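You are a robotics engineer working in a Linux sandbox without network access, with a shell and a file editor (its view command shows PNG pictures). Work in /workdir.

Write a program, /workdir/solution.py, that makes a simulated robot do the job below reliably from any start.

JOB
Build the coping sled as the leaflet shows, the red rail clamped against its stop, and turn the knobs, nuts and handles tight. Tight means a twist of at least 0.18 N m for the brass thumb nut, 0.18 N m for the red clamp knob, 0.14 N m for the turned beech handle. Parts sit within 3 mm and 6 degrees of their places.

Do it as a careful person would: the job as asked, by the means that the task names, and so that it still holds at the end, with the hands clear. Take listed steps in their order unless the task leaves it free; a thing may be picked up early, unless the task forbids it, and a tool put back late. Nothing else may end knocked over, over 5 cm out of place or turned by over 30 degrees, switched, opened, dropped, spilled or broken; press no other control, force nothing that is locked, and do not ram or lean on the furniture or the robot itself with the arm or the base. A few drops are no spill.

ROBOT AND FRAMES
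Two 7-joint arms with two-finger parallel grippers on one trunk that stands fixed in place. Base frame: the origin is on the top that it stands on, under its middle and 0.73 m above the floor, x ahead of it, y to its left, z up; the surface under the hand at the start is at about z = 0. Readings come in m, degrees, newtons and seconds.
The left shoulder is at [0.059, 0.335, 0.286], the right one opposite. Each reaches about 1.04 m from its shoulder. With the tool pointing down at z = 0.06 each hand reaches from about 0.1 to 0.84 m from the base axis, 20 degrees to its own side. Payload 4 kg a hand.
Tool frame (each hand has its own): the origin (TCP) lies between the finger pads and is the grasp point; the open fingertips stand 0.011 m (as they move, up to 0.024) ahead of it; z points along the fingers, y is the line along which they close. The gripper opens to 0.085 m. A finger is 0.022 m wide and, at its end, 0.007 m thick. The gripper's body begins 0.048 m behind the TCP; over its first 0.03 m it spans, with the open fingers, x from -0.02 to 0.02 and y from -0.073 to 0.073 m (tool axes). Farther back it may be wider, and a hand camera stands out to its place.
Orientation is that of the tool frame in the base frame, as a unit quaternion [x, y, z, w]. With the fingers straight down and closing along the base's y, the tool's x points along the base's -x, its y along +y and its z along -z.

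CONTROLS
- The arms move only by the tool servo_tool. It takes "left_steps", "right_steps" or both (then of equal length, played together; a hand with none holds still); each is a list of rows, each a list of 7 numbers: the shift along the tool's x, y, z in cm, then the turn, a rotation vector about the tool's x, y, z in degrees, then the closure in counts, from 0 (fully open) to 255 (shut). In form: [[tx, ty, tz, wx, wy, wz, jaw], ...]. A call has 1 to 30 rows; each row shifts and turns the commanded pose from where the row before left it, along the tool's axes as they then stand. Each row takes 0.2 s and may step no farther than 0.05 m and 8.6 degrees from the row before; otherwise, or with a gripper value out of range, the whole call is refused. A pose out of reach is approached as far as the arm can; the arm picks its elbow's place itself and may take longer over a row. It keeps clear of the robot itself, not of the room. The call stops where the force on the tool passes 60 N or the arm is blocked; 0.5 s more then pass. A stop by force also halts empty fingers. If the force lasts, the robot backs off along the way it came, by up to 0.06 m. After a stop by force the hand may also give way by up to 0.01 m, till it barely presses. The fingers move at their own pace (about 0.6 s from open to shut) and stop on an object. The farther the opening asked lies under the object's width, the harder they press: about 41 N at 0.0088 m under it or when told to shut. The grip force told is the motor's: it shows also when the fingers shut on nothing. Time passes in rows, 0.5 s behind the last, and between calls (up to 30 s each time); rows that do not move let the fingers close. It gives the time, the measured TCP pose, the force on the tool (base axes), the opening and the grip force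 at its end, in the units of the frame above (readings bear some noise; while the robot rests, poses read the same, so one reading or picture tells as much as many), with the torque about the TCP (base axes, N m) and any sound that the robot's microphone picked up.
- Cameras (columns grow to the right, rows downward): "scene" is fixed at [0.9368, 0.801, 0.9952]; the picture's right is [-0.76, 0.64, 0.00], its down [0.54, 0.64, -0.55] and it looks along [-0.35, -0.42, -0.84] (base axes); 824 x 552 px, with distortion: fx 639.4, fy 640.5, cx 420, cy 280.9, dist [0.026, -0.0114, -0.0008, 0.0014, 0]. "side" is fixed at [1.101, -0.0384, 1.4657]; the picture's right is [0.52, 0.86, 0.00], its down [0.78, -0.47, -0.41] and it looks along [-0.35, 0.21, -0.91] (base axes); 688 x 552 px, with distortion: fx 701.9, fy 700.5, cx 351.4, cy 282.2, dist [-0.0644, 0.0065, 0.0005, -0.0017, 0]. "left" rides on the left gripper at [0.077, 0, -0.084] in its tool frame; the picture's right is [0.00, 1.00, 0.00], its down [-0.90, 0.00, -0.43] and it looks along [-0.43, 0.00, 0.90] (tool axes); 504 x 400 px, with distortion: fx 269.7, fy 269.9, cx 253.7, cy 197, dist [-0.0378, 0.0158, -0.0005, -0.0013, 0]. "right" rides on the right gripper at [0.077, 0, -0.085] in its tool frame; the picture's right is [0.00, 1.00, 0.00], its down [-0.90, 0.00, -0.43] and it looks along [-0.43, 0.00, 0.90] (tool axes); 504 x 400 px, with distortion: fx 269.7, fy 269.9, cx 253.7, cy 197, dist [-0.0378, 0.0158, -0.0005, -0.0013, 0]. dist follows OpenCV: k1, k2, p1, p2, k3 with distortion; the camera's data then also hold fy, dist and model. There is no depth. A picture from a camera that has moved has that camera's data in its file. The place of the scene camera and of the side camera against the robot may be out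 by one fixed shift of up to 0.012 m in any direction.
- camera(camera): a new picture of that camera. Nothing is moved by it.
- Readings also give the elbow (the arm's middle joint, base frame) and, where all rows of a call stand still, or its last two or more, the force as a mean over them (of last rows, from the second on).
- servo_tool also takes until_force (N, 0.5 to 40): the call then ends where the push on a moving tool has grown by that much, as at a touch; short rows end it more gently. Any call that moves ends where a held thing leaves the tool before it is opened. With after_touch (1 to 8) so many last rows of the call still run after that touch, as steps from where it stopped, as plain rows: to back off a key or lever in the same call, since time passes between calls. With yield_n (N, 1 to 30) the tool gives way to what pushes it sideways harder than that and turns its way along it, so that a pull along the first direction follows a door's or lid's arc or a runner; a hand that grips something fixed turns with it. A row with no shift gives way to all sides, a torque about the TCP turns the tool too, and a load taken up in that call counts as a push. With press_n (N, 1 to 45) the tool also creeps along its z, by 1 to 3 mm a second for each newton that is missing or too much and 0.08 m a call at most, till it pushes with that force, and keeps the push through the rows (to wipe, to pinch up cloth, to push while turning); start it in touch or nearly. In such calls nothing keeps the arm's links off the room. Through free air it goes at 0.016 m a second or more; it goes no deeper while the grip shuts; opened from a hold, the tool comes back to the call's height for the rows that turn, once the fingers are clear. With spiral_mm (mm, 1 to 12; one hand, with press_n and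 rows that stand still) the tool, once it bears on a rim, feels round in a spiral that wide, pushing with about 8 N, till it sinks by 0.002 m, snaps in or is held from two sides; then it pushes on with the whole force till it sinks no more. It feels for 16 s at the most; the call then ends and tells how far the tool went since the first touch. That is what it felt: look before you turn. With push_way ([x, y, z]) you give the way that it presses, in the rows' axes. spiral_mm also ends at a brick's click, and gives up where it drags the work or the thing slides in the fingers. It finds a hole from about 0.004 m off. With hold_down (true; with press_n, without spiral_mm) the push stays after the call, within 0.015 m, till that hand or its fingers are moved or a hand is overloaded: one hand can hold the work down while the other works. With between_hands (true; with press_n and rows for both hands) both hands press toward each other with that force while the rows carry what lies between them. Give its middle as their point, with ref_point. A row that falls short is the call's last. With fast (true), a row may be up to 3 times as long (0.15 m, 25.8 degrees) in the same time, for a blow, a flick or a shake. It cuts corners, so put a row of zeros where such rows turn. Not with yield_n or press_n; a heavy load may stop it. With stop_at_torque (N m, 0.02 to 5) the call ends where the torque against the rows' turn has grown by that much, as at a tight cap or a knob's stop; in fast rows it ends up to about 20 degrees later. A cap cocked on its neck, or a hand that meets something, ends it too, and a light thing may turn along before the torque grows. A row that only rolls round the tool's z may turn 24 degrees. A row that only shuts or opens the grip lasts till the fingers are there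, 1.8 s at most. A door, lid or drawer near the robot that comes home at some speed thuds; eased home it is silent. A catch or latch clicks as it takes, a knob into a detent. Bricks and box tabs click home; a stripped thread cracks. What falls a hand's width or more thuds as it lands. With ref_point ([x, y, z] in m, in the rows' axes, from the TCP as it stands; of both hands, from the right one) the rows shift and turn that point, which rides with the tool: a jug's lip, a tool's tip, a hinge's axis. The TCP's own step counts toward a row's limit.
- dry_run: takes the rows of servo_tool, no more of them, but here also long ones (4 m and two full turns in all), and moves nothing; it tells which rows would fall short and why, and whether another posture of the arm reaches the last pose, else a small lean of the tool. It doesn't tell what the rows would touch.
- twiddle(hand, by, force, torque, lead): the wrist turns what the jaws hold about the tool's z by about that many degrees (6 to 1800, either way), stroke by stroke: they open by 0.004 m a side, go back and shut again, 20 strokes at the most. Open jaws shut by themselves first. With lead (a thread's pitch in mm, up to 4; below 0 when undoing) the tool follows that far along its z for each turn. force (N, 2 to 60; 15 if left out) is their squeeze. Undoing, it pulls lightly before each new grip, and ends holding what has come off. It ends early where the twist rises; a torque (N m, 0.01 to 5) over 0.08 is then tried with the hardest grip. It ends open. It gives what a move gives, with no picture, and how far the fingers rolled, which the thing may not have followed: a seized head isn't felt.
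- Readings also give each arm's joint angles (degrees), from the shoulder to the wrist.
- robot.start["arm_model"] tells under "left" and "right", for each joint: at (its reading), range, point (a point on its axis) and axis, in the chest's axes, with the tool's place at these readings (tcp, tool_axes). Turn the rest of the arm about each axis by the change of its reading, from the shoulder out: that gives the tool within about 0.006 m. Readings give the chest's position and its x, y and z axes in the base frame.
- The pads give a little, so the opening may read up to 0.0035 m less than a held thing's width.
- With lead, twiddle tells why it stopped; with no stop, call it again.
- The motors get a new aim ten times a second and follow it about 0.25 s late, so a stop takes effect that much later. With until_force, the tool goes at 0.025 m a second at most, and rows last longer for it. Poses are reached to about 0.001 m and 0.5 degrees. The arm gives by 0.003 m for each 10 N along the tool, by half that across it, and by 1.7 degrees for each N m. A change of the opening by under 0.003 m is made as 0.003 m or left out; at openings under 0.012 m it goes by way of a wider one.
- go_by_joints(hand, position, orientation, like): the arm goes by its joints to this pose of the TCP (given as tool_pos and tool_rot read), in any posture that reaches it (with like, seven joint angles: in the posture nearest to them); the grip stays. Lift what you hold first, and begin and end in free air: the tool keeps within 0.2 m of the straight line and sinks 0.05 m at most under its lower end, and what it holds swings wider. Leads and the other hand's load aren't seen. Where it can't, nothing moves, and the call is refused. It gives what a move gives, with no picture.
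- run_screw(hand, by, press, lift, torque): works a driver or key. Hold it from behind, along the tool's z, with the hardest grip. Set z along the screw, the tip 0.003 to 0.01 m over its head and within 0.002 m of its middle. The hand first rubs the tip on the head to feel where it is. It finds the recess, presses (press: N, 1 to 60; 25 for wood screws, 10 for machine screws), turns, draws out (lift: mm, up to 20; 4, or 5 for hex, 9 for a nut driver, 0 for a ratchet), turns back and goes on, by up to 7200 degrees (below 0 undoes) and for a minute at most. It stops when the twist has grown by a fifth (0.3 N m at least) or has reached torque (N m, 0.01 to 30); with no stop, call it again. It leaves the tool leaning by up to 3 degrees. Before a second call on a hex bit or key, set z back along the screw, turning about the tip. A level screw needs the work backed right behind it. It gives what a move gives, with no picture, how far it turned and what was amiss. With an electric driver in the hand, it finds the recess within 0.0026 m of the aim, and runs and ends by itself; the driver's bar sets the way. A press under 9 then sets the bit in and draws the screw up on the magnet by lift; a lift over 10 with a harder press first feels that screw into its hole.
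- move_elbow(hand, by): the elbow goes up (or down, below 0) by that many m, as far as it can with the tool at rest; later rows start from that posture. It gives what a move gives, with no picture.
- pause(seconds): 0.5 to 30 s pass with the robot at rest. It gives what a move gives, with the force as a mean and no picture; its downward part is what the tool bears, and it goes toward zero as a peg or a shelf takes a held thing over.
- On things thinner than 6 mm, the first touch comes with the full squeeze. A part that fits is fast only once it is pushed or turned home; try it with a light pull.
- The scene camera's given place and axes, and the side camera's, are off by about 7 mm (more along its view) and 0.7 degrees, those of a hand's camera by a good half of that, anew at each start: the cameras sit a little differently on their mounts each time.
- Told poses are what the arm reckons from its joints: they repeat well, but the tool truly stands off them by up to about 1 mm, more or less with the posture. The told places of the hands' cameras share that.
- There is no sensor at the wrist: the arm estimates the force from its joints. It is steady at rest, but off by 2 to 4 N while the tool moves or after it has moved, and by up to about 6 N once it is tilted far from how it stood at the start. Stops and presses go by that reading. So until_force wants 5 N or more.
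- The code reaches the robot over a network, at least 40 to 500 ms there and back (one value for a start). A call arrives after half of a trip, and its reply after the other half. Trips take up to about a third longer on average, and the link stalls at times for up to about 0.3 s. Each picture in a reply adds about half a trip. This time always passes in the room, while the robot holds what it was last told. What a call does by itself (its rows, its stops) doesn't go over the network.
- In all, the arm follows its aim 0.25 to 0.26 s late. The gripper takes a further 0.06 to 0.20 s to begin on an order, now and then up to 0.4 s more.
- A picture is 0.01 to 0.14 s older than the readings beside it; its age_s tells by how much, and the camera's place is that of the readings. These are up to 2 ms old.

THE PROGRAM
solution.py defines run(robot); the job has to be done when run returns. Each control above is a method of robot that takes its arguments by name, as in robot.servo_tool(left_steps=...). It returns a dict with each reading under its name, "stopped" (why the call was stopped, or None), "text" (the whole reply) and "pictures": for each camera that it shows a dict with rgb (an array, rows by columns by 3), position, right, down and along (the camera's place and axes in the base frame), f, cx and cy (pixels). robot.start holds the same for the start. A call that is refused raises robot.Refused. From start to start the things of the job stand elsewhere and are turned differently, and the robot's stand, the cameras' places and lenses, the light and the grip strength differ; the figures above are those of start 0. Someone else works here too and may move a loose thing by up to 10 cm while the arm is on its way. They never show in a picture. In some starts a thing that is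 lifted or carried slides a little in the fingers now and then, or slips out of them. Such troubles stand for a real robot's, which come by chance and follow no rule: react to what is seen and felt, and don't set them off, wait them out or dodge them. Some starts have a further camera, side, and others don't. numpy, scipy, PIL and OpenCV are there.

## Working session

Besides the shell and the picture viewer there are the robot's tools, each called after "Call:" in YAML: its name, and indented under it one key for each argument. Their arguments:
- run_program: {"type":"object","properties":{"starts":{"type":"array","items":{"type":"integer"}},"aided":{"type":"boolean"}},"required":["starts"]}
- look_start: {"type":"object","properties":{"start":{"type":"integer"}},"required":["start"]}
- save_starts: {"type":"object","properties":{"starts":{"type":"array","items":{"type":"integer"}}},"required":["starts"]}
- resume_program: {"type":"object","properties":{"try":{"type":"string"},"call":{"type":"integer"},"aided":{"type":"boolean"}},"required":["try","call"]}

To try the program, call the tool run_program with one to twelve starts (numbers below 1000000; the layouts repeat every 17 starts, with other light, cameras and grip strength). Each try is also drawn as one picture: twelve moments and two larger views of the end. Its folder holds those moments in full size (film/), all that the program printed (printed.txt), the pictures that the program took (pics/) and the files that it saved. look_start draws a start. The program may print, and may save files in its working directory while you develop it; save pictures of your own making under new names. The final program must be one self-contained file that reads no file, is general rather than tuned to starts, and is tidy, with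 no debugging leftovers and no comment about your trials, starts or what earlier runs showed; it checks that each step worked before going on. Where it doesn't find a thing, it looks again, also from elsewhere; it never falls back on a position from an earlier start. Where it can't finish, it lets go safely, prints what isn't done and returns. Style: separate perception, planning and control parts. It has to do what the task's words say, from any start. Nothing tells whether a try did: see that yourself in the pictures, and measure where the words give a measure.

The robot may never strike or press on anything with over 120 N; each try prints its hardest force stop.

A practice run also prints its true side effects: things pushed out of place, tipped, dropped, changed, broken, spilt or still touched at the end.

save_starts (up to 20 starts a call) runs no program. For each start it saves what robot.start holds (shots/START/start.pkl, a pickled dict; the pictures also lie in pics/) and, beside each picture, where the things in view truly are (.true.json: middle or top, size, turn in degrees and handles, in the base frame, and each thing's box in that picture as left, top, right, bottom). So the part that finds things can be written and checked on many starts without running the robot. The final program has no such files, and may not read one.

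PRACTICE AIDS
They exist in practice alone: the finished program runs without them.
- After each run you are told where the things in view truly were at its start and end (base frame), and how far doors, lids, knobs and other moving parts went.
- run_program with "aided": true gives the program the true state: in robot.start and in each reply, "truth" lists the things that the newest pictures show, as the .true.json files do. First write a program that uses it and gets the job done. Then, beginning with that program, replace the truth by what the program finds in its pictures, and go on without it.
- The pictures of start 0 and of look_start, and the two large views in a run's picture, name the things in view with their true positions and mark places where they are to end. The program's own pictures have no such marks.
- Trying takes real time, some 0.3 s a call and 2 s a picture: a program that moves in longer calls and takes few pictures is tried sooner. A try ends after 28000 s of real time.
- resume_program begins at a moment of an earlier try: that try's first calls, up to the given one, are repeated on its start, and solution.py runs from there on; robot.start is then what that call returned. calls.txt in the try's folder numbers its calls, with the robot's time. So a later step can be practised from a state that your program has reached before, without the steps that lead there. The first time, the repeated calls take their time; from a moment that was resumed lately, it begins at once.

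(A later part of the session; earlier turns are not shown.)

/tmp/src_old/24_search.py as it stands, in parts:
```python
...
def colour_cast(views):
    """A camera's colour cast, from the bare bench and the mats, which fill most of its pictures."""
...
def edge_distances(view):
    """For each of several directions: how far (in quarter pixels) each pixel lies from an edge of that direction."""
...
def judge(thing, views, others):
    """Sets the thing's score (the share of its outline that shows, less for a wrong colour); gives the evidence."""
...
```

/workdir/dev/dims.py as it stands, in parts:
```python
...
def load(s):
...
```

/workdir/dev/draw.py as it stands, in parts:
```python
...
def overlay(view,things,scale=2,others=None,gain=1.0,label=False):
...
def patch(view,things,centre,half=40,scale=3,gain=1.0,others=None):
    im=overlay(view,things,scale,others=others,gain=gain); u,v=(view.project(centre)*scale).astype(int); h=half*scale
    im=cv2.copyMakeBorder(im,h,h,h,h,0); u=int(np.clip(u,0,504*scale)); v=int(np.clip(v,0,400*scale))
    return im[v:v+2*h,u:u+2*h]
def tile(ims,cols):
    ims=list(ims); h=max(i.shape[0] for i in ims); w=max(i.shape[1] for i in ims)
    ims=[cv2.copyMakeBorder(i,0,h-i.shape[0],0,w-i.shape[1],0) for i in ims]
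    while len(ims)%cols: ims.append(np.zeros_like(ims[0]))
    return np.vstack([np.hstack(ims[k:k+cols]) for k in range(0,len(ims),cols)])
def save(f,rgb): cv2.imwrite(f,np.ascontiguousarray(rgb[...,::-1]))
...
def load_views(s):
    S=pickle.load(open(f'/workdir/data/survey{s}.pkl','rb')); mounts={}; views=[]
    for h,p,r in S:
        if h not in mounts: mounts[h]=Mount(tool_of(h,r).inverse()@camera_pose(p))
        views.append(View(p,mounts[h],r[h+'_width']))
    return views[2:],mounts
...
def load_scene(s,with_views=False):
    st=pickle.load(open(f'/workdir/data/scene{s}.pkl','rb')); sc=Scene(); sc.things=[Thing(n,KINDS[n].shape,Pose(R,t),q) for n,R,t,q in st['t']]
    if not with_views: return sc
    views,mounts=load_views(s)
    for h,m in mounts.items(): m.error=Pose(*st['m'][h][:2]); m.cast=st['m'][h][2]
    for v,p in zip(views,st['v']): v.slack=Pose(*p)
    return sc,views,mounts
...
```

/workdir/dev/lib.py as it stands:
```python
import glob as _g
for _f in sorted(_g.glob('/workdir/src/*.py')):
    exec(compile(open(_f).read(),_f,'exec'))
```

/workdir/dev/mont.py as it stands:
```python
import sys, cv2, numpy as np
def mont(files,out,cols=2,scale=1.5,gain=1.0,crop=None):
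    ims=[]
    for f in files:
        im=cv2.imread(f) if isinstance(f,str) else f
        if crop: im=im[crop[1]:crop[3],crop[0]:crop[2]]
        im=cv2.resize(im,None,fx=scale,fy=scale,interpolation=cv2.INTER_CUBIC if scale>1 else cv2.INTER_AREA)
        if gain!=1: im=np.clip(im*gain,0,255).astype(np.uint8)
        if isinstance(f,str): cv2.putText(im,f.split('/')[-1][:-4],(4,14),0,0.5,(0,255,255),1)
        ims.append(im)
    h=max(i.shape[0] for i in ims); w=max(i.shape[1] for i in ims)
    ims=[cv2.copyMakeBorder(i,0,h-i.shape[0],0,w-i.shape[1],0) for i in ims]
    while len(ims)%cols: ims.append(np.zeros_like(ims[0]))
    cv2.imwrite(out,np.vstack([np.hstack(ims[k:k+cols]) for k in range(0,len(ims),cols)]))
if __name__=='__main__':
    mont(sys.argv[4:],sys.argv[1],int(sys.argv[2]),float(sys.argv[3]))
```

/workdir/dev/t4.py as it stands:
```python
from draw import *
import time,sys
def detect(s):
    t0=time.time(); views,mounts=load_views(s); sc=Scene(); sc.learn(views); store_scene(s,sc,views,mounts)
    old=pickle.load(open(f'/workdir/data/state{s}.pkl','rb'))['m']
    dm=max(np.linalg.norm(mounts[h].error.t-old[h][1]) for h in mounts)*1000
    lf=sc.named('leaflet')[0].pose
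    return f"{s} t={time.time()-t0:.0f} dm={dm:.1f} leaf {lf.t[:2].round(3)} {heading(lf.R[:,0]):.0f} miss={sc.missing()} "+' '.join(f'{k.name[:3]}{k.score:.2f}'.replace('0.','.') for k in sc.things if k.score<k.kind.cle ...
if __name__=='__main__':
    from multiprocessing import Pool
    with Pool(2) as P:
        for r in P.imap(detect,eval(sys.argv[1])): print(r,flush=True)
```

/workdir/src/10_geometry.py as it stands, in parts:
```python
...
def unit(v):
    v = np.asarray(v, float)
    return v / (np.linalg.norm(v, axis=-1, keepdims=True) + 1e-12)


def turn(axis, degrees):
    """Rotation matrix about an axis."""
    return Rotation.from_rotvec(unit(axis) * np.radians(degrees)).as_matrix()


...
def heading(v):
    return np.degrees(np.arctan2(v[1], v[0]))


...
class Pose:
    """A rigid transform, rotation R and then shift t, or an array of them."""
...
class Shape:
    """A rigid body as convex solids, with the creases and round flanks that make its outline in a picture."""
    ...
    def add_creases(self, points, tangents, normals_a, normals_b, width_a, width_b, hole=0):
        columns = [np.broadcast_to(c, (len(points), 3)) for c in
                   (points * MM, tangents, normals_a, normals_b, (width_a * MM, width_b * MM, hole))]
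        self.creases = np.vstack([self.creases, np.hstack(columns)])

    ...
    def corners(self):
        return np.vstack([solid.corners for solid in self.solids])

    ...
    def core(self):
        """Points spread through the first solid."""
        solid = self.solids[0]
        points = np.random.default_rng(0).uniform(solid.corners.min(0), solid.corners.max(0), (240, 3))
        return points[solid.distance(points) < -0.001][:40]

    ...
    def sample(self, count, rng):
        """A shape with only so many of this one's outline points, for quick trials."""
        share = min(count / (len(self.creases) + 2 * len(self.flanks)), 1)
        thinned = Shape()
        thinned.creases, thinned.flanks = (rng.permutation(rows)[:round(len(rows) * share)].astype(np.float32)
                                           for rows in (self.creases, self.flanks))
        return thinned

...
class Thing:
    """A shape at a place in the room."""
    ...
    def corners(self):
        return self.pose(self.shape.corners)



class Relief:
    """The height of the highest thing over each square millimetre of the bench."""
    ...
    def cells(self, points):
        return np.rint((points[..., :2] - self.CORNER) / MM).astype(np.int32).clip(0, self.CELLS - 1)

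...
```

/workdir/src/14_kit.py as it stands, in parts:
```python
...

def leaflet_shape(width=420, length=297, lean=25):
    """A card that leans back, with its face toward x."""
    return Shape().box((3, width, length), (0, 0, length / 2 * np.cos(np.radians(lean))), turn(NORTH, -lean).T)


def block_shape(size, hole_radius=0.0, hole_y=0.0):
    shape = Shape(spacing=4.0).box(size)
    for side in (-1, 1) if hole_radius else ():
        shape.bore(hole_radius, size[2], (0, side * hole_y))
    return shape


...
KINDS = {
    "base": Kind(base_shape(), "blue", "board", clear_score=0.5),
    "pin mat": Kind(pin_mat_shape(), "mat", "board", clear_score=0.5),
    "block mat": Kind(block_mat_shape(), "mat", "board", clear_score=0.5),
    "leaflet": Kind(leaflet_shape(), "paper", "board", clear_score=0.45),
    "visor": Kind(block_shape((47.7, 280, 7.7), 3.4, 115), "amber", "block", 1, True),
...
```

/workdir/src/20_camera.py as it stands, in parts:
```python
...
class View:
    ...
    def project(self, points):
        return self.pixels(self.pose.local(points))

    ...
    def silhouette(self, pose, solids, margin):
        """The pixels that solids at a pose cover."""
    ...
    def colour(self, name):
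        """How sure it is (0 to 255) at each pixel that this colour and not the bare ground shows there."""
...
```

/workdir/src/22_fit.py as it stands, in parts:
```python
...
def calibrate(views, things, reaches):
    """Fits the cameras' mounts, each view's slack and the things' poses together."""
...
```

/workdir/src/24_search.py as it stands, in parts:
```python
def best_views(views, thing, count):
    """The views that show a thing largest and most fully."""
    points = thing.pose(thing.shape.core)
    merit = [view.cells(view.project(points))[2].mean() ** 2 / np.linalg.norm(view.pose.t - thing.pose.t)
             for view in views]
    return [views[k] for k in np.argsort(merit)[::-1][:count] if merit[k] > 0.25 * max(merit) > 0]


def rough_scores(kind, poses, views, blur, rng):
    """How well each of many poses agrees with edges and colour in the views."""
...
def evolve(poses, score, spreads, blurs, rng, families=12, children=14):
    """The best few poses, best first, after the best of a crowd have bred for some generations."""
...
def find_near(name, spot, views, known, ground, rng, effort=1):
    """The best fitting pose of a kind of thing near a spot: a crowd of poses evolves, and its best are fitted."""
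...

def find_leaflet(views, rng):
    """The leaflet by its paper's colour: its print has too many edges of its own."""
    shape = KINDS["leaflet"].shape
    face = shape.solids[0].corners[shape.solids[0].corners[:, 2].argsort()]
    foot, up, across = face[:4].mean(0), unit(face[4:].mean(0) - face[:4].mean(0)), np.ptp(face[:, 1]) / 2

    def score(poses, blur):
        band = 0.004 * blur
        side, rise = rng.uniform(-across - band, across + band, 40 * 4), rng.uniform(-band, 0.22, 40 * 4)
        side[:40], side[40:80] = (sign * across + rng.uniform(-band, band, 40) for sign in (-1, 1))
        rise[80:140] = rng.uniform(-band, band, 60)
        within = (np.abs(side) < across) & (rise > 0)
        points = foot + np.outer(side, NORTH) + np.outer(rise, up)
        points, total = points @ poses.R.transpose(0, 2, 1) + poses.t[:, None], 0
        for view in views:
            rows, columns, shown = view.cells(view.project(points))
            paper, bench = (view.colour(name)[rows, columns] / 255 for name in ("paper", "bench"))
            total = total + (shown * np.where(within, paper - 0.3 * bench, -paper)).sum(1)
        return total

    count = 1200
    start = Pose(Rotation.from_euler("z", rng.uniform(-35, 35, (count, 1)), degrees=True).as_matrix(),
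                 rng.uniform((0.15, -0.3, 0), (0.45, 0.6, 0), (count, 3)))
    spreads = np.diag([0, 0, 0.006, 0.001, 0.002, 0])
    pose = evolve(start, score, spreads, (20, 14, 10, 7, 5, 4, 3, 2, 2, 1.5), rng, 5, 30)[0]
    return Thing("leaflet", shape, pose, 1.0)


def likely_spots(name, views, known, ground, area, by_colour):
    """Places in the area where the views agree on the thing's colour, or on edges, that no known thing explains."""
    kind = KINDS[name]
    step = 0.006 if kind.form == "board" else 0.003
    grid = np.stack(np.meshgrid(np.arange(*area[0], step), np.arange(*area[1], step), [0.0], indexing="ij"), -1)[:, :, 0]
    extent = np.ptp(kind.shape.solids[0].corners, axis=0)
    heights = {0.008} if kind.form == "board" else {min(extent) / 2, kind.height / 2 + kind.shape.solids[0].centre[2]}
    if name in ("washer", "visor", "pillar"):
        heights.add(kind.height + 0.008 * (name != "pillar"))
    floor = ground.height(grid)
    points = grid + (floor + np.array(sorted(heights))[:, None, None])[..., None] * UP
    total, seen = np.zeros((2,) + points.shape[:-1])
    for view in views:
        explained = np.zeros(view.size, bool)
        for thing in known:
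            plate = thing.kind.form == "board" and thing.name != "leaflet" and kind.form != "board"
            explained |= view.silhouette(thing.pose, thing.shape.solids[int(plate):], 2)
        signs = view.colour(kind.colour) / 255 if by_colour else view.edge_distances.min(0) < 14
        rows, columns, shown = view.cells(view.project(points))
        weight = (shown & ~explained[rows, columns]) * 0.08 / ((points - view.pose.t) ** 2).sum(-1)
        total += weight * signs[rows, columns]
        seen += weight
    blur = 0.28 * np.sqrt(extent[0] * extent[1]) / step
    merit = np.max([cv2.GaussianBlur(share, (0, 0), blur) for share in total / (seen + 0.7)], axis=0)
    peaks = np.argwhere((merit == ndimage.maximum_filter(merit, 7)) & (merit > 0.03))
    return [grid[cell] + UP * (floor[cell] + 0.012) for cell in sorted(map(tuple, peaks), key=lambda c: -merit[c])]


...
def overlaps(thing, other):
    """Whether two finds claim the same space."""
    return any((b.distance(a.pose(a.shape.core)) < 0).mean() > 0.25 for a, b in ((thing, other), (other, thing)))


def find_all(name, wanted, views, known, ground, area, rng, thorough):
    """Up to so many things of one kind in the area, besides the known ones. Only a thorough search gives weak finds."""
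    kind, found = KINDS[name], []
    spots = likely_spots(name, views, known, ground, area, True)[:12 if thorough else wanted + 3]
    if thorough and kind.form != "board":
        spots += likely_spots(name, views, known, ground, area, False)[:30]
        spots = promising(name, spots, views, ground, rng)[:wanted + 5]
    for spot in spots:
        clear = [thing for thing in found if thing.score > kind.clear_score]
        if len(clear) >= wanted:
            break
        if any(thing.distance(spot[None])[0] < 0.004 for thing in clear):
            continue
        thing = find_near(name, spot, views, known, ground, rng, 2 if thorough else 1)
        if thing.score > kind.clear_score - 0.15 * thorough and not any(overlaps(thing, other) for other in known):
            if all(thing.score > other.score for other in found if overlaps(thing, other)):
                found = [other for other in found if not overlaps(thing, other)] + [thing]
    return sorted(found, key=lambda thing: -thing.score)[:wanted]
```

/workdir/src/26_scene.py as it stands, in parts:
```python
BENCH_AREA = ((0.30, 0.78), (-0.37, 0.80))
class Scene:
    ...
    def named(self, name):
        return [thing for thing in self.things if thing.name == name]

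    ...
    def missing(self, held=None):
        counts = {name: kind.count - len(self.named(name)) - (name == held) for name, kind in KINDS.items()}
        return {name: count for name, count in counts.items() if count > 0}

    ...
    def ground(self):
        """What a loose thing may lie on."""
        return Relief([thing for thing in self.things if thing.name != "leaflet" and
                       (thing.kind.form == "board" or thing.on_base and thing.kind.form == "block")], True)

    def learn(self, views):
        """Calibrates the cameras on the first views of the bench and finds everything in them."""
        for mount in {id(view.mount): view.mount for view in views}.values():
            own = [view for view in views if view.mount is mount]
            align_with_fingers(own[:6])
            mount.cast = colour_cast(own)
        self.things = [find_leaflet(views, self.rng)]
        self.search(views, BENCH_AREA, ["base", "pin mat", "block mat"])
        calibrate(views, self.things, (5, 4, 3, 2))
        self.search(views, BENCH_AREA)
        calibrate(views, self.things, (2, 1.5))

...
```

View /tmp/a.png

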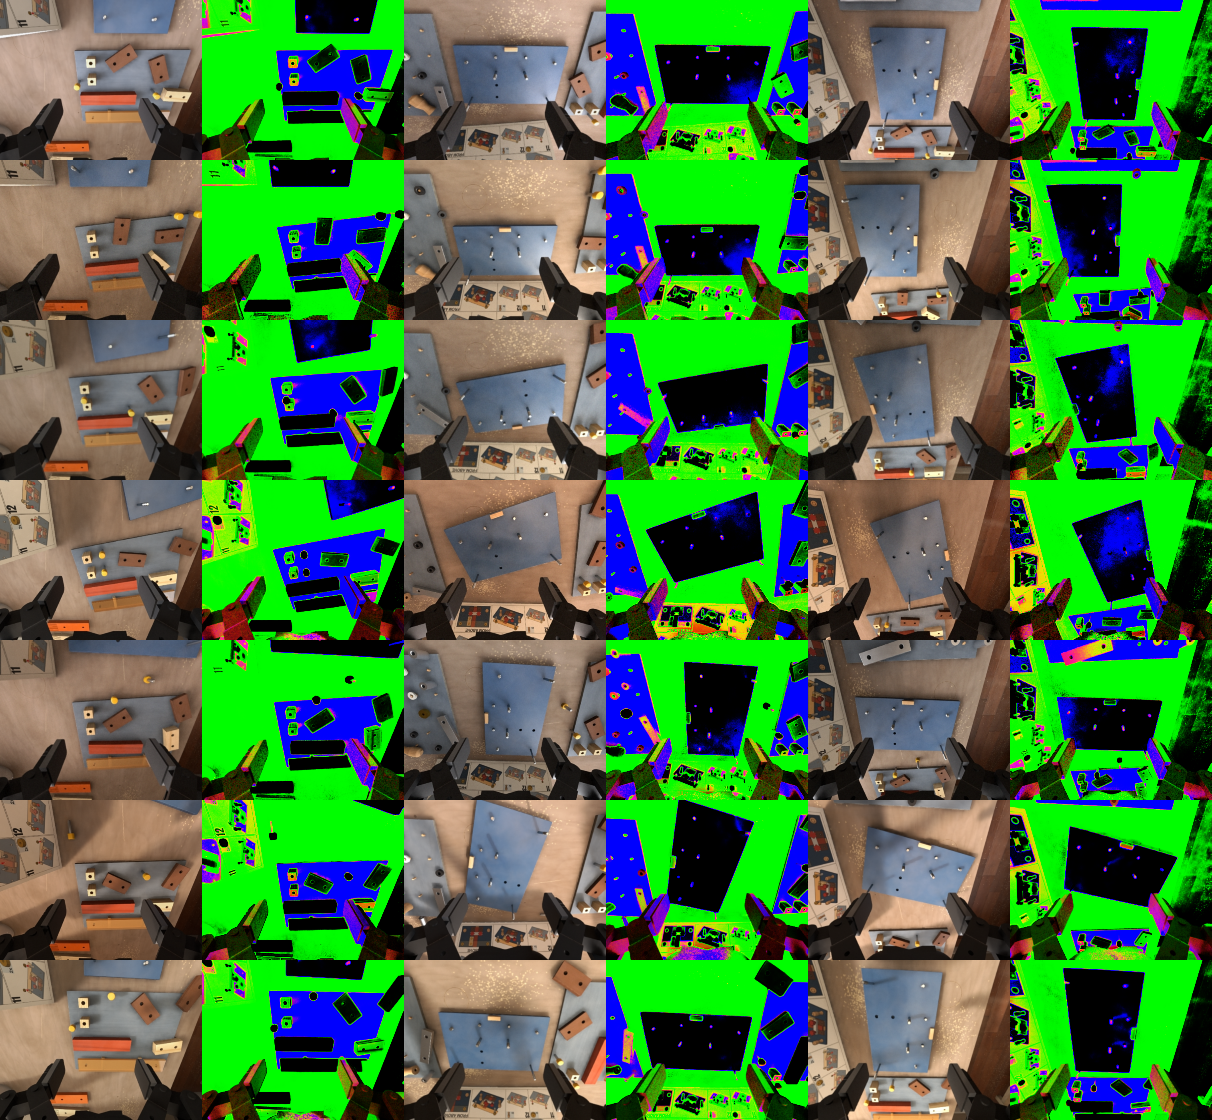

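```bash
cd /workdir && export OMP_NUM_THREADS=1 OPENBLAS_NUM_THREADS=1 && python3 - <<'E'
p='src/24_search.py'; s=open(p).read()
a=s.index('def find_leaflet'); b=s.index('def likely_spots')
s=s[:a]+'''def find_leaflet(views, boards, rng):
    """The leaflet, as the leaning card whose face is full of print and whose outline lies on edges."""
    kind = KINDS["leaflet"]
    face = kind.shape.corners[kind.shape.corners[:, 2].argsort()]
    foot, across = face[:4].mean(0), np.ptp(face[:, 1]) / 2
    up = unit(face[4:].mean(0) - foot)
    prints = []
    for view in views:
        covered = np.any([view.silhouette(board.pose, board.shape.solids, 12) for board in boards], axis=0)
        prints.append(np.where(covered, 0, view.edge_distances.min(0) < 16))

    def score(poses, blur):
        side, rise = rng.uniform(-across - 0.04, across + 0.04, 200), rng.uniform(-0.04, 0.2, 200)
        within = (np.abs(side) < across) & (rise > 0)
        points = (foot + np.outer(side, NORTH) + np.outer(rise, up)) @ poses.R.transpose(0, 2, 1) + poses.t[:, None]
        total = 0
        for view, printed in zip(views, prints):
            rows, columns, shown = view.cells(view.project(points))
            total = total + (shown * (printed[rows, columns] - 0.25 * within) * np.where(within, 1, -1)).sum(1)
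        return total / 250 + rough_scores(kind, poses, views, blur, rng)

    count = 1500
    start = Pose(Rotation.from_euler("z", rng.uniform(-30, 30, (count, 1)), degrees=True).as_matrix(),
                 rng.uniform((0.15, -0.3, 0), (0.45, 0.6, 0), (count, 3)))
    spreads = np.diag([0, 0, 0.004, 0.001, 0.002, 0])
    pose = evolve(start, score, spreads, (14, 10, 7, 5, 4, 3, 2, 2, 1.5, 1.5), rng, 6, 30)[0]
    return Thing("leaflet", kind.shape, pose, 1.0)


'''+s[b:]
open(p,'w').write(s)
E
cd dev && cat > t10.py <<'E'
from draw import *
import sys,time
def ref(s):
    views,mounts=load_views(s); st=pickle.load(open(f'/workdir/data/state{s}.pkl','rb'))
    for h,m in mounts.items():
        m.error=Pose(*st['m'][h][:2]); m.cast=colour_cast([v for v in views if v.mount is m])
    return views,mounts,st
def one(s):
    views,mounts,st=ref(s)
    boards=[Thing(n,KINDS[n].shape,Pose(R,t)) for n,R,t in st['t'] if KINDS[n].form=='board']
    t0=time.time(); lf=find_leaflet(views,boards,np.random.default_rng(0)); p=lf.pose
    save(f'/tmp/lf{s}.png',tile([cv2.resize(overlay(views[k],[lf],1),None,fx=.6,fy=.6,interpolation=cv2.INTER_AREA) for k in (0,3,13,14)],4))
    return f"{s} {time.time()-t0:.1f} {p.t[:2].round(3)} {heading(p.R[:,0]):.0f} {len(boards)} base {[b.pose.t[:2].round(3) for b in boards if b.name=='base']}"
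if __name__=='__main__':
  from multiprocessing import Pool
  with Pool(2) as P:
    for r in P.imap(one,eval(sys.argv[1])): print(r,flush=True)
E
python3 t10.py "range(17)"
```

```text
multiprocessing.pool.RemoteTraceback: 
"""
Traceback (most recent call last):
  File "/workdir/dev/t10.py", line 10, in one
    boards=[Thing(n,KINDS[n].shape,Pose(R,t)) for n,R,t in st['t'] if KINDS[n].form=='board']
                                                                      ~~~~~^^^
KeyError: 'lmat'
"""

The above exception was the direct cause of the following exception:

Traceback (most recent call last):
  File "/workdir/dev/t10.py", line 17, in <module>
    for r in P.imap(one,eval(sys.argv[1])): print(r,flush=True)
             ~~~~~~^^^^^^^^^^^^^^^^^^^^^^^
KeyError: 'lmat'
```

```bash
cd /workdir/dev && export OMP_NUM_THREADS=1 OPENBLAS_NUM_THREADS=1 && sed -i "s/    return views,mounts,st/    st['t']=[({'lmat':'pin mat','rmat':'block mat'}.get(n,n),R,t) for n,R,t in st['t']]\n    return views,mounts,st/" t10.py && python3 t10.py "range(17)"
```

```text
0 3.4 [0.331 0.368] 3 3 base [array([0.565, 0.227])]
1 3.7 [0.282 0.173] 2 3 base [array([0.509, 0.186])]
2 3.8 [0.301 0.333] 1 3 base [array([0.546, 0.17 ])]multiprocessing.pool.RemoteTraceback: 
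"""
Traceback (most recent call last):
  File "/workdir/dev/t10.py", line 11, in one
    boards=[Thing(n,KINDS[n].shape,Pose(R,t)) for n,R,t in st['t'] if KINDS[n].form=='board']
                                                                      ~~~~~^^^
KeyError: 'leaf'
"""

The above exception was the direct cause of the following exception:

Traceback (most recent call last):
  File "/workdir/dev/t10.py", line 18, in <module>
    for r in P.imap(one,eval(sys.argv[1])): print(r,flush=True)
             ~~~~~~^^^^^^^^^^^^^^^^^^^^^^^
KeyError: 'leaf'
```

```bash
cd /workdir/dev && export OMP_NUM_THREADS=1 OPENBLAS_NUM_THREADS=1 && sed -i "s/if KINDS\[n\].form=='board'/if n in KINDS and KINDS[n].form=='board'/" t10.py && cat > t9.py <<'E'
from t10 import *
ims=[]
for s in eval(sys.argv[1]):
    views,mounts,st=ref(s)
    boards=[Thing(n,KINDS[n].shape,Pose(R,t)) for n,R,t in st['t'] if n in KINDS and KINDS[n].form=='board']
    lf=find_leaflet(views,boards,np.random.default_rng(0))
    for k in (0,9,12,13):
        v=views[k]; a=overlay(v,[lf],1)
        covered = np.any([v.silhouette(board.pose, board.shape.solids, 12) for board in boards], axis=0)
        b=np.dstack([np.where(covered, 0, v.edge_distances.min(0) < 16)*255]*3).astype(np.uint8)
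        ims+= [cv2.resize(a,None,fx=.6,fy=.6,interpolation=cv2.INTER_AREA),cv2.resize(b,None,fx=.6,fy=.6)]
save('/tmp/a.png',tile(ims,4))
E
python3 t9.py "[0,2]"
```

```text
(no output)
```

View /tmp/a.png

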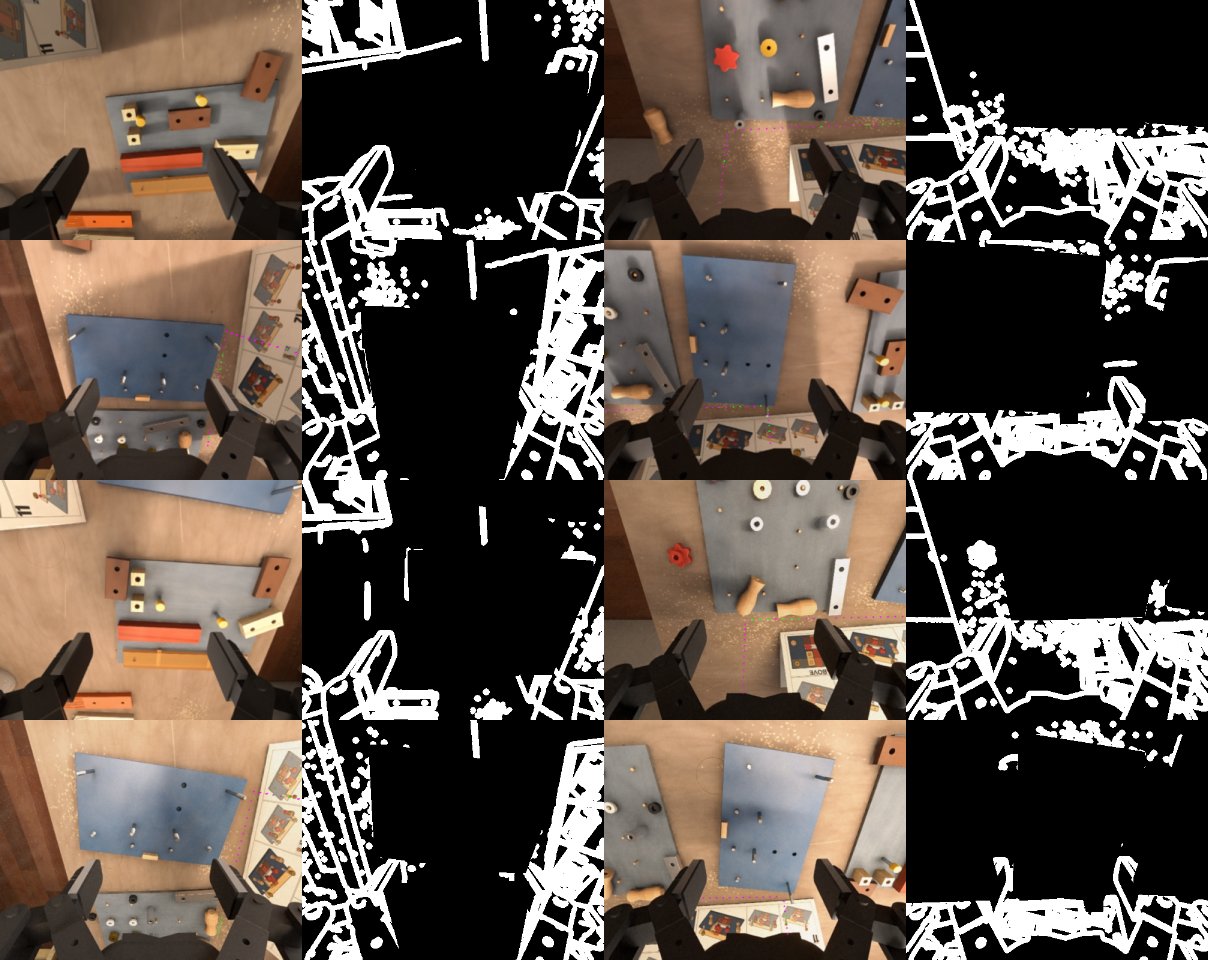

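```bash
cd /workdir/dev && export OMP_NUM_THREADS=1 OPENBLAS_NUM_THREADS=1 && cat > t9.py <<'E'
from t10 import *
from scipy.optimize import minimize
s=int(sys.argv[1])
views,mounts,st=ref(s)
allv,_=None,None
def plane(par,us,vs):
    x,y,yaw,lean=par
    R=turn(UP,yaw); up=R@np.array([-np.sin(np.radians(lean)),0,np.cos(np.radians(lean))]); ac=R@NORTH
    return np.array([x,y,0])+us[None,:,None]*ac+vs[:,None,None]*up
def rect(par,v,us,vs):
    P=plane(par,us,vs); px=v.project(P); sh=v.cells(px)[2]
    return v.sample(v.smooth,px),sh
us=np.arange(-0.2,0.2,0.002); vs=np.arange(0.005,0.2,0.002)
def cost(par,blur):
    ims=[]
    for v in views:
        im,sh=rect(par,v,us,vs)
        if sh.mean()<0.05: continue
        g=np.log(im.mean(-1)+8); m=sh.astype(np.float32)
        bl=lambda a,b:cv2.GaussianBlur(a*m,(0,0),b)/(cv2.GaussianBlur(m,(0,0),b)+1e-3)
        ims.append(((bl(g,blur)-bl(g,blur*4))*m,m))
    S=sum(a for a,m in ims); N=sum(m for a,m in ims); Q=sum(a*a for a,m in ims)
    return -((S*S-Q).sum()/((N-1)*Q).sum())
par=np.array(eval(sys.argv[2]),float)
for blur in (4,2,1):
    f=lambda p:cost([p[0]/100,par[1],p[1],p[2]],blur)
    r=minimize(f,[par[0]*100,par[2],par[3]],method='Nelder-Mead',options=dict(xatol=.02,fatol=1e-4,initial_simplex=np.array([par[0]*100,par[2],par[3]])+np.r_[[np.zeros(3)],np.eye(3)*blur*.7]))
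    par[[0,2,3]]=r.x/[100,1,1]; print(par.round(4),r.fun)
us=np.arange(-0.26,0.26,0.0005); vs=np.arange(0.32,-0.03,-0.0005)
acc=0;w=0
for v in views:
    im,sh=rect(par,v,us,vs); d=np.linalg.norm(plane(par,us,vs)-v.pose.t,axis=-1); ww=sh/d**4
    acc=acc+im*ww[...,None]; w=w+ww
im=(acc/(w[...,None]+1e-9)).clip(0,255).astype(np.uint8)
for u in np.arange(-0.25,0.26,0.05): cv2.putText(im,f'|{u*1000:.0f}',(int((u+0.26)/0.0005)-2,690),0,0.4,(0,0,255),1)
for u in np.arange(0,0.31,0.05): cv2.putText(im,f'_{u*1000:.0f}',(0,int((0.32-u)/0.0005)),0,0.4,(0,0,255),1)
save('/tmp/a.png',im)
E
python3 t9.py 10 "[0.348,0.143,-4,26]"; cp /tmp/a.png /tmp/b.png; python3 t9.py 3 "[0.336,0.092,-3,26]"; python3 t9.py 7 "[0.34,0.2,0,26]"; python3 mont.py /tmp/c.png 1 1 /tmp/b.png /tmp/a.png
```

```text
[ 0.375   0.143  -2.7021 26.0666] -0.6372031569480896
[ 0.3762  0.143  -1.9733 28.0137] -0.7008594870567322
[ 0.3776  0.143  -1.7125 28.8092] -0.7026360630989075
[ 0.3577  0.092  -2.39   27.4399] -0.8625298142433167
[ 0.3577  0.092  -2.3604 27.5447] -0.8655844926834106
[ 0.3616  0.092  -2.2233 30.968 ] -0.8504630327224731
[ 0.3557  0.2     6.3677 25.644 ] -0.8995022773742676
[ 0.363   0.2     7.0331 32.5539] -0.9300366640090942
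[ 0.3614  0.2     6.8619 31.2635] -0.9326202273368835
```

View /tmp/c.png

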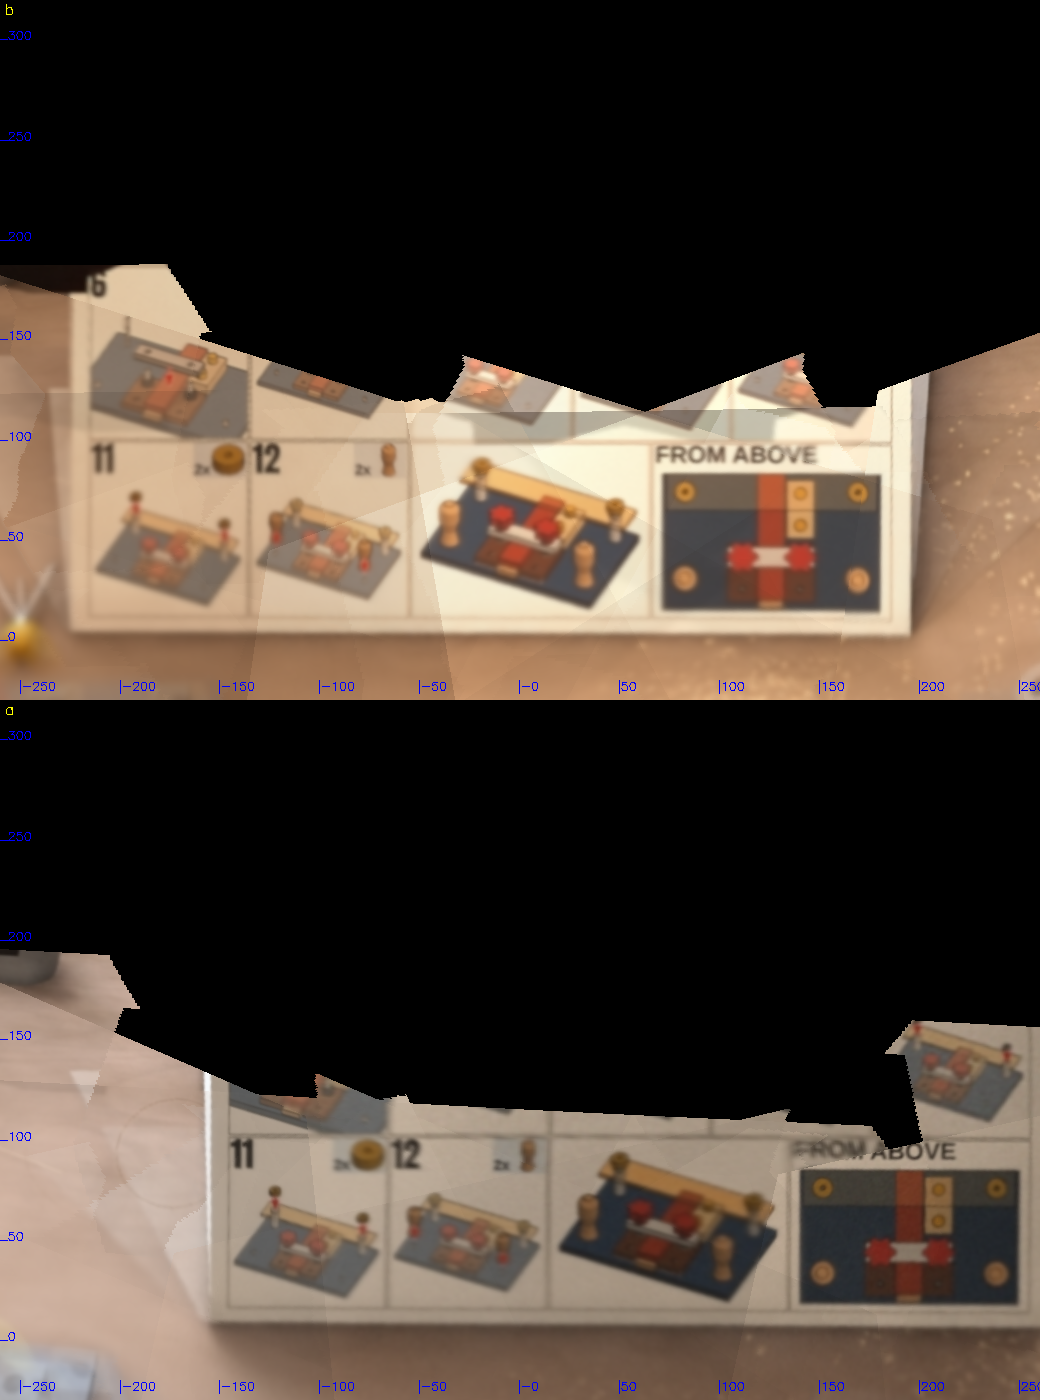

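```bash
cd /workdir && export OMP_NUM_THREADS=1 OPENBLAS_NUM_THREADS=1 && python3 - <<'E'
p='src/14_kit.py'; s=open(p).read()
a=s.index('def leaflet_shape'); b=s.index('def block_shape')
s=s[:a]+'''def leaflet_shape():
    """A card that leans back from its foot, with the frames of its lowest pictures on the face toward x."""
    face, across, up = axes = turn(NORTH, -30).T
    shape = Shape().box((3, 420, 297), up * 153 - face * 1.5, axes)
    frames = [((y, 12), (y, 100)) for y in (-121, -41, 80)] + [((y, 15), (y, 83)) for y in (85, 195)]
    frames += [((-201, 100), (201, 100)), ((85, 15), (195, 15)), ((85, 83), (195, 83))]
    for start, end in np.array(frames) @ (across, up):
        shape.add_creases(np.linspace(start, end, 16), unit(end - start), face, face, 50, 50)
    return shape


'''+s[b:]
open(p,'w').write(s)
p='src/24_search.py'; s=open(p).read()
a=s.index('def find_leaflet'); b=s.index('def likely_spots')
s=s[:a]+'''def find_leaflet(views, boards, rng):
    """The leaflet, by its outline and its print: its paper takes on the colour of whatever lights it."""
    kind, count = KINDS["leaflet"], 6000
    crowd = Pose(Rotation.from_euler("z", rng.uniform(-25, 25, (count, 1)), degrees=True).as_matrix(),
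                 rng.uniform((0.25, -0.2, 0), (0.45, 0.5, 0), (count, 3)))
    crowd = evolve(crowd, lambda poses, blur: rough_scores(kind, poses, views, blur, rng),
                   np.diag([0, 0, 0.004, 0.001, 0.002, 0]), (5, 5, 4, 4, 3, 3, 2, 2, 1.5), rng, 30, 20)
    found = [fit(Thing("leaflet", kind.shape, pose), views, boards, on_bench) for pose in crowd[:5]]
    return max(found, key=lambda thing: judge(thing, views, boards))


'''+s[b:]
open(p,'w').write(s)
E
cd dev; sed -i 's/{len(boards)} base/sc {lf.score:.2f} base/' t10.py; python3 t10.py "range(17)"
```

```text
0 6.4 [0.372 0.236] 6 sc 0.44 base [array([0.565, 0.227])]
1 6.5 [0.348 0.176] 2 sc 0.42 base [array([0.509, 0.186])]
2 6.7 [0.349 0.259] 5 sc 0.39 base [array([0.546, 0.17 ])]
3 6.3 [0.36  0.114] -2 sc 0.37 base [array([0.569, 0.19 ])]
4 5.8 [0.357 0.189] -2 sc 0.42 base [array([0.489, 0.174])]
5 6.4 [0.366 0.207] 0 sc 0.39 base [array([0.565, 0.162])]
6 6.3 [0.358 0.162] 1 sc 0.40 base [array([0.543, 0.22 ])]
7 6.2 [0.351 0.254] 7 sc 0.38 base [array([0.544, 0.18 ])]
8 6.6 [0.366 0.256] 1 sc 0.41 base [array([0.49 , 0.186])]
9 6.4 [0.356 0.205] -1 sc 0.39 base [array([0.521, 0.171])]
10 6.4 [0.377 0.128] -2 sc 0.39 base [array([0.566, 0.166])]
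11 6.5 [0.351 0.155] -2 sc 0.42 base [array([0.584, 0.182])]
12 6.2 [0.354 0.257] 0 sc 0.40 base [array([0.556, 0.163])]
13 6.5 [0.37  0.225] -3 sc 0.39 base [array([0.586, 0.182])]
14 6.3 [0.363 0.235] -2 sc 0.44 base [array([0.542, 0.162])]
15 6.2 [0.354 0.154] 0 sc 0.42 base [array([0.568, 0.201])]
16 6.0 [0.35  0.228] -0 sc 0.41 base [array([0.528, 0.221])]
```

```bash
cd /workdir && export OMP_NUM_THREADS=1 OPENBLAS_NUM_THREADS=1 && python3 - <<'E'
p='src/24_search.py'; s=open(p).read()
s+='''

def find_boards(views, area, rng):
    """The base and the two mats, each at the likeliest of the places that have its colour."""
    boards, bench = [], Relief([])
    for name in ("base", "pin mat", "block mat"):
        found = [find_near(name, spot, views, boards, bench, rng)
                 for spot in likely_spots(name, views, boards, bench, area, True)[:3]]
        found = [thing for thing in found if thing.score > 0.2 and not any(overlaps(thing, b) for b in boards)]
        boards += sorted(found, key=lambda thing: -thing.score)[:1]
    return boards
'''
s=s.replace('if thorough and kind.form != "board":','if thorough:')
open(p,'w').write(s)
p='src/26_scene.py'; s=open(p).read()
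a=s.index('        self.things = [find_leaflet'); 
s=s[:a]+'''        for reaches in ((6, 5, 4, 3, 2), (3, 2)):
            self.things = find_boards(views, BENCH_AREA, self.rng)
            calibrate(views, self.things, reaches)
        self.things.append(find_leaflet(views, self.things, self.rng))
        self.search(views, BENCH_AREA)
        calibrate(views, self.things, (2, 1.5))

    def search(self, views, area, held=None):
        """Looks in the views for the parts that are missing: first for plain cases, then thoroughly."""
        for thorough in (False, True):
            for name, count in self.missing(held and held.name).items():
                if KINDS[name].form != "board":
                    known = self.things + [held.at(view.tool @ held.pose) for view in views if held]
                    self.things += find_all(name, count, views, known, self.ground(), area, self.rng, thorough)
'''
open(p,'w').write(s)
E
cd dev; time python3 t4.py "range(17)"
```

```text
0 t=39 dm=0.1 leaf [0.372 0.235] 6 miss={} lea.41 peg.57 pil.45
1 t=36 dm=0.1 leaf [0.348 0.176] 2 miss={} pin.52 lea.43
2 t=34 dm=0.1 leaf [0.349 0.258] 5 miss={} pin.51 lea.42
3 t=36 dm=0.2 leaf [0.359 0.113] -2 miss={} lea.41
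4 t=36 dm=0.2 leaf [0.357 0.189] -2 miss={} pin.49 lea.42
5 t=41 dm=0.2 leaf [0.366 0.207] 0 miss={'knob': 1} pin.48 lea.39
6 t=33 dm=0.1 leaf [0.358 0.162] 1 miss={} lea.41 nut.64 pil.51
7 t=41 dm=0.2 leaf [0.351 0.254] 7 miss={'knob': 2} pin.53 lea.41 pil.54
8 t=34 dm=0.8 leaf [0.366 0.256] 0 miss={} pin.46 blo.48 lea.40
9 t=49 dm=0.1 leaf [0.356 0.205] -1 miss={} pin.53 lea.39 kno.53 nut.53 col.61
10 t=43 dm=0.8 leaf [0.377 0.128] -2 miss={} pin.52 lea.37 peg.52 peg.44 [peg off 2 tilt 90/82]
11 t=35 dm=0.1 leaf [0.351 0.155] -2 miss={} pin.51 lea.43
12 t=42 dm=0.2 leaf [0.354 0.257] 0 miss={} pin.51 lea.41 pil.54
13 t=40 dm=0.1 leaf [0.371 0.225] -2 miss={} lea.40 pil.56
14 t=31 dm=0.1 leaf [0.363 0.236] -2 miss={} pin.52 lea.43
15 t=36 dm=0.3 leaf [0.354 0.155] 0 miss={} pin.50 lea.41 peg.58 pil.49
16 t=44 dm=0.1 leaf [0.35  0.229] -0 miss={'knob': 1} pin.51 lea.39 pil.44/workdir/src/24_search.py:167: RuntimeWarning: Mean of empty slice.
  return any((b.distance(a.pose(a.shape.core)) < 0).mean() > 0.25 for a, b in ((thing, other), (other, thing)))
numpy/_core/_methods.py:144: RuntimeWarning: invalid value encountered in scalar divide
  ret = ret.dtype.type(ret / rcount)
/workdir/src/24_search.py:167: RuntimeWarning: Mean of empty slice.
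  return any((b.distance(a.pose(a.shape.core)) < 0).mean() > 0.25 for a, b in ((thing, other), (other, thing)))
numpy/_core/_methods.py:144: RuntimeWarning: invalid value encountered in scalar divide
  ret = ret.dtype.type(ret / rcount)

real	5m35.639s
user	10m37.229s
sys	0m2.033s
```

```bash
cd /workdir && export OMP_NUM_THREADS=1 OPENBLAS_NUM_THREADS=1 && python3 - <<'E'
p='src/10_geometry.py'; s=open(p).read()
s=s.replace('''        points = np.random.default_rng(0).uniform(solid.corners.min(0), solid.corners.max(0), (240, 3))
''','''        points = np.random.default_rng(0).uniform(solid.corners.min(0), solid.corners.max(0), (4000, 3))
''')
open(p,'w').write(s)
E
cd dev && cat > t9.py <<'E'
from t10 import *
ims=[]
for s in (5,7,16,9):
    sc,views,mounts=load_scene(s,True)
    st=ref(s)[2]
    for n,R,t in st['t']:
        if n=='knob' and Pose(R,t).tilt>20 and Pose(R,t).tilt<160:
            others=[k for k in sc.things if not(k.name=='knob' and np.linalg.norm(k.pose.t-t)<0.02)]
            th=Thing(n,KINDS[n].shape,Pose(R,t)); vs=best_views(views,th,5); th=fit(th,vs,others); judge(th,vs,others)
            f=find_near('knob',t,views,others,sc.ground(),sc.rng,2)
            col=np.mean([np.mean(v.colour('red')[v.cells(v.project(th.pose(th.shape.core)))[:2]]) for v in vs])
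            print(s,t.round(3),round(th.pose.tilt),round(th.score,2),'found',f.pose.t.round(3),round(f.pose.tilt),round(f.score,2),col)
            ims+=[patch(v,[f],t,30,4,others=others) for v in (vs+vs)[:5]]
save('/tmp/a.png',tile(ims,5))
E
python3 t9.py
```

```text
5 [0.591 0.625 0.017] 57 0.63 found [0.591 0.625 0.016] 57 0.63 183.185
```

View /tmp/a.png

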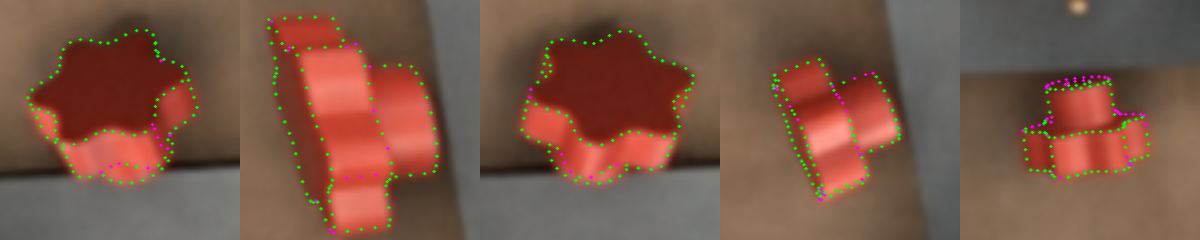

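```bash
cd /workdir/dev && export OMP_NUM_THREADS=1 OPENBLAS_NUM_THREADS=1 && cat > t9.py <<'E'
from t10 import *
ims=[]
for s in (5,7,16):
    sc,views,mounts=load_scene(s,True)
    print(s,[(k.pose.t.round(3),round(k.pose.tilt)) for k in sc.named('knob')])
    spots=likely_spots('knob',views,sc.things,sc.ground(),BENCH_AREA,True)[:2]
    for t in spots:
        for eff in (1,1,2,2):
            f=find_near('knob',t,views,sc.things,sc.ground(),sc.rng,eff)
            print(s,t.round(3),'found',f.pose.t.round(3),round(f.pose.tilt),round(f.score,2),[o.name for o in sc.things if overlaps(f,o)])
        vs=best_views(views,f,5)
        ims+=[patch(v,[f],t,40,3,others=sc.things) for v in (vs+vs)[:5]]
save('/tmp/a.png',tile(ims,5))
E
python3 t9.py
```

```text
5 [(array([0.706, 0.582, 0.022]), 2)]
5 [0.591 0.62  0.012] found [0.59  0.622 0.017] 31 0.21 []
5 [0.591 0.62  0.012] found [0.591 0.625 0.016] 57 0.63 []
5 [0.591 0.62  0.012] found [0.589 0.636 0.023] 120 0.43 []
5 [0.591 0.62  0.012] found [0.59  0.625 0.016] 57 0.62 []
5 [0.768 0.32  0.012] found [0.766 0.332 0.017] 93 0.15 []
5 [0.768 0.32  0.012] found [0.767 0.327 0.019] 89 0.12 []
5 [0.768 0.32  0.012] found [0.77  0.327 0.011] 48 0.09 []
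5 [0.768 0.32  0.012] found [0.766 0.326 0.017] 93 0.16 []
7 []
7 [0.522 0.632 0.012] found [0.52  0.637 0.02 ] 90 0.2 []
7 [0.522 0.632 0.012] found [0.525 0.636 0.016] 58 0.58 []
7 [0.522 0.632 0.012] found [0.521 0.647 0.023] 118 0.38 []
7 [0.522 0.632 0.012] found [0.525 0.636 0.016] 58 0.58 []
7 [0.615 0.623 0.012] found [0.619 0.629 0.02 ] 77 0.2 []
7 [0.615 0.623 0.012] found [0.617 0.63  0.018] 80 0.22 []
7 [0.615 0.623 0.012] found [0.616 0.63  0.019] 76 0.21 []
7 [0.615 0.623 0.012] found [0.619 0.631 0.023] 80 0.22 []
16 [(array([0.517, 0.644, 0.022]), 1)]
16 [0.651 0.677 0.012] found [0.652 0.686 0.015] 6 0.23 []
16 [0.651 0.677 0.012] found [0.653 0.684 0.016] 58 0.61 []
16 [0.651 0.677 0.012] found [0.652 0.686 0.015] 6 0.23 []
16 [0.651 0.677 0.012] found [0.652 0.687 0.015] 5 0.24 []
16 [0.768 0.368 0.012] found [0.766 0.371 0.019] 93 0.08 []
16 [0.768 0.368 0.012] found [0.767 0.373 0.018] 92 0.1 []
16 [0.768 0.368 0.012] found [0.767 0.364 0.017] 93 0.1 []
16 [0.768 0.368 0.012] found [0.766 0.37  0.018] 92 0.1 []
```

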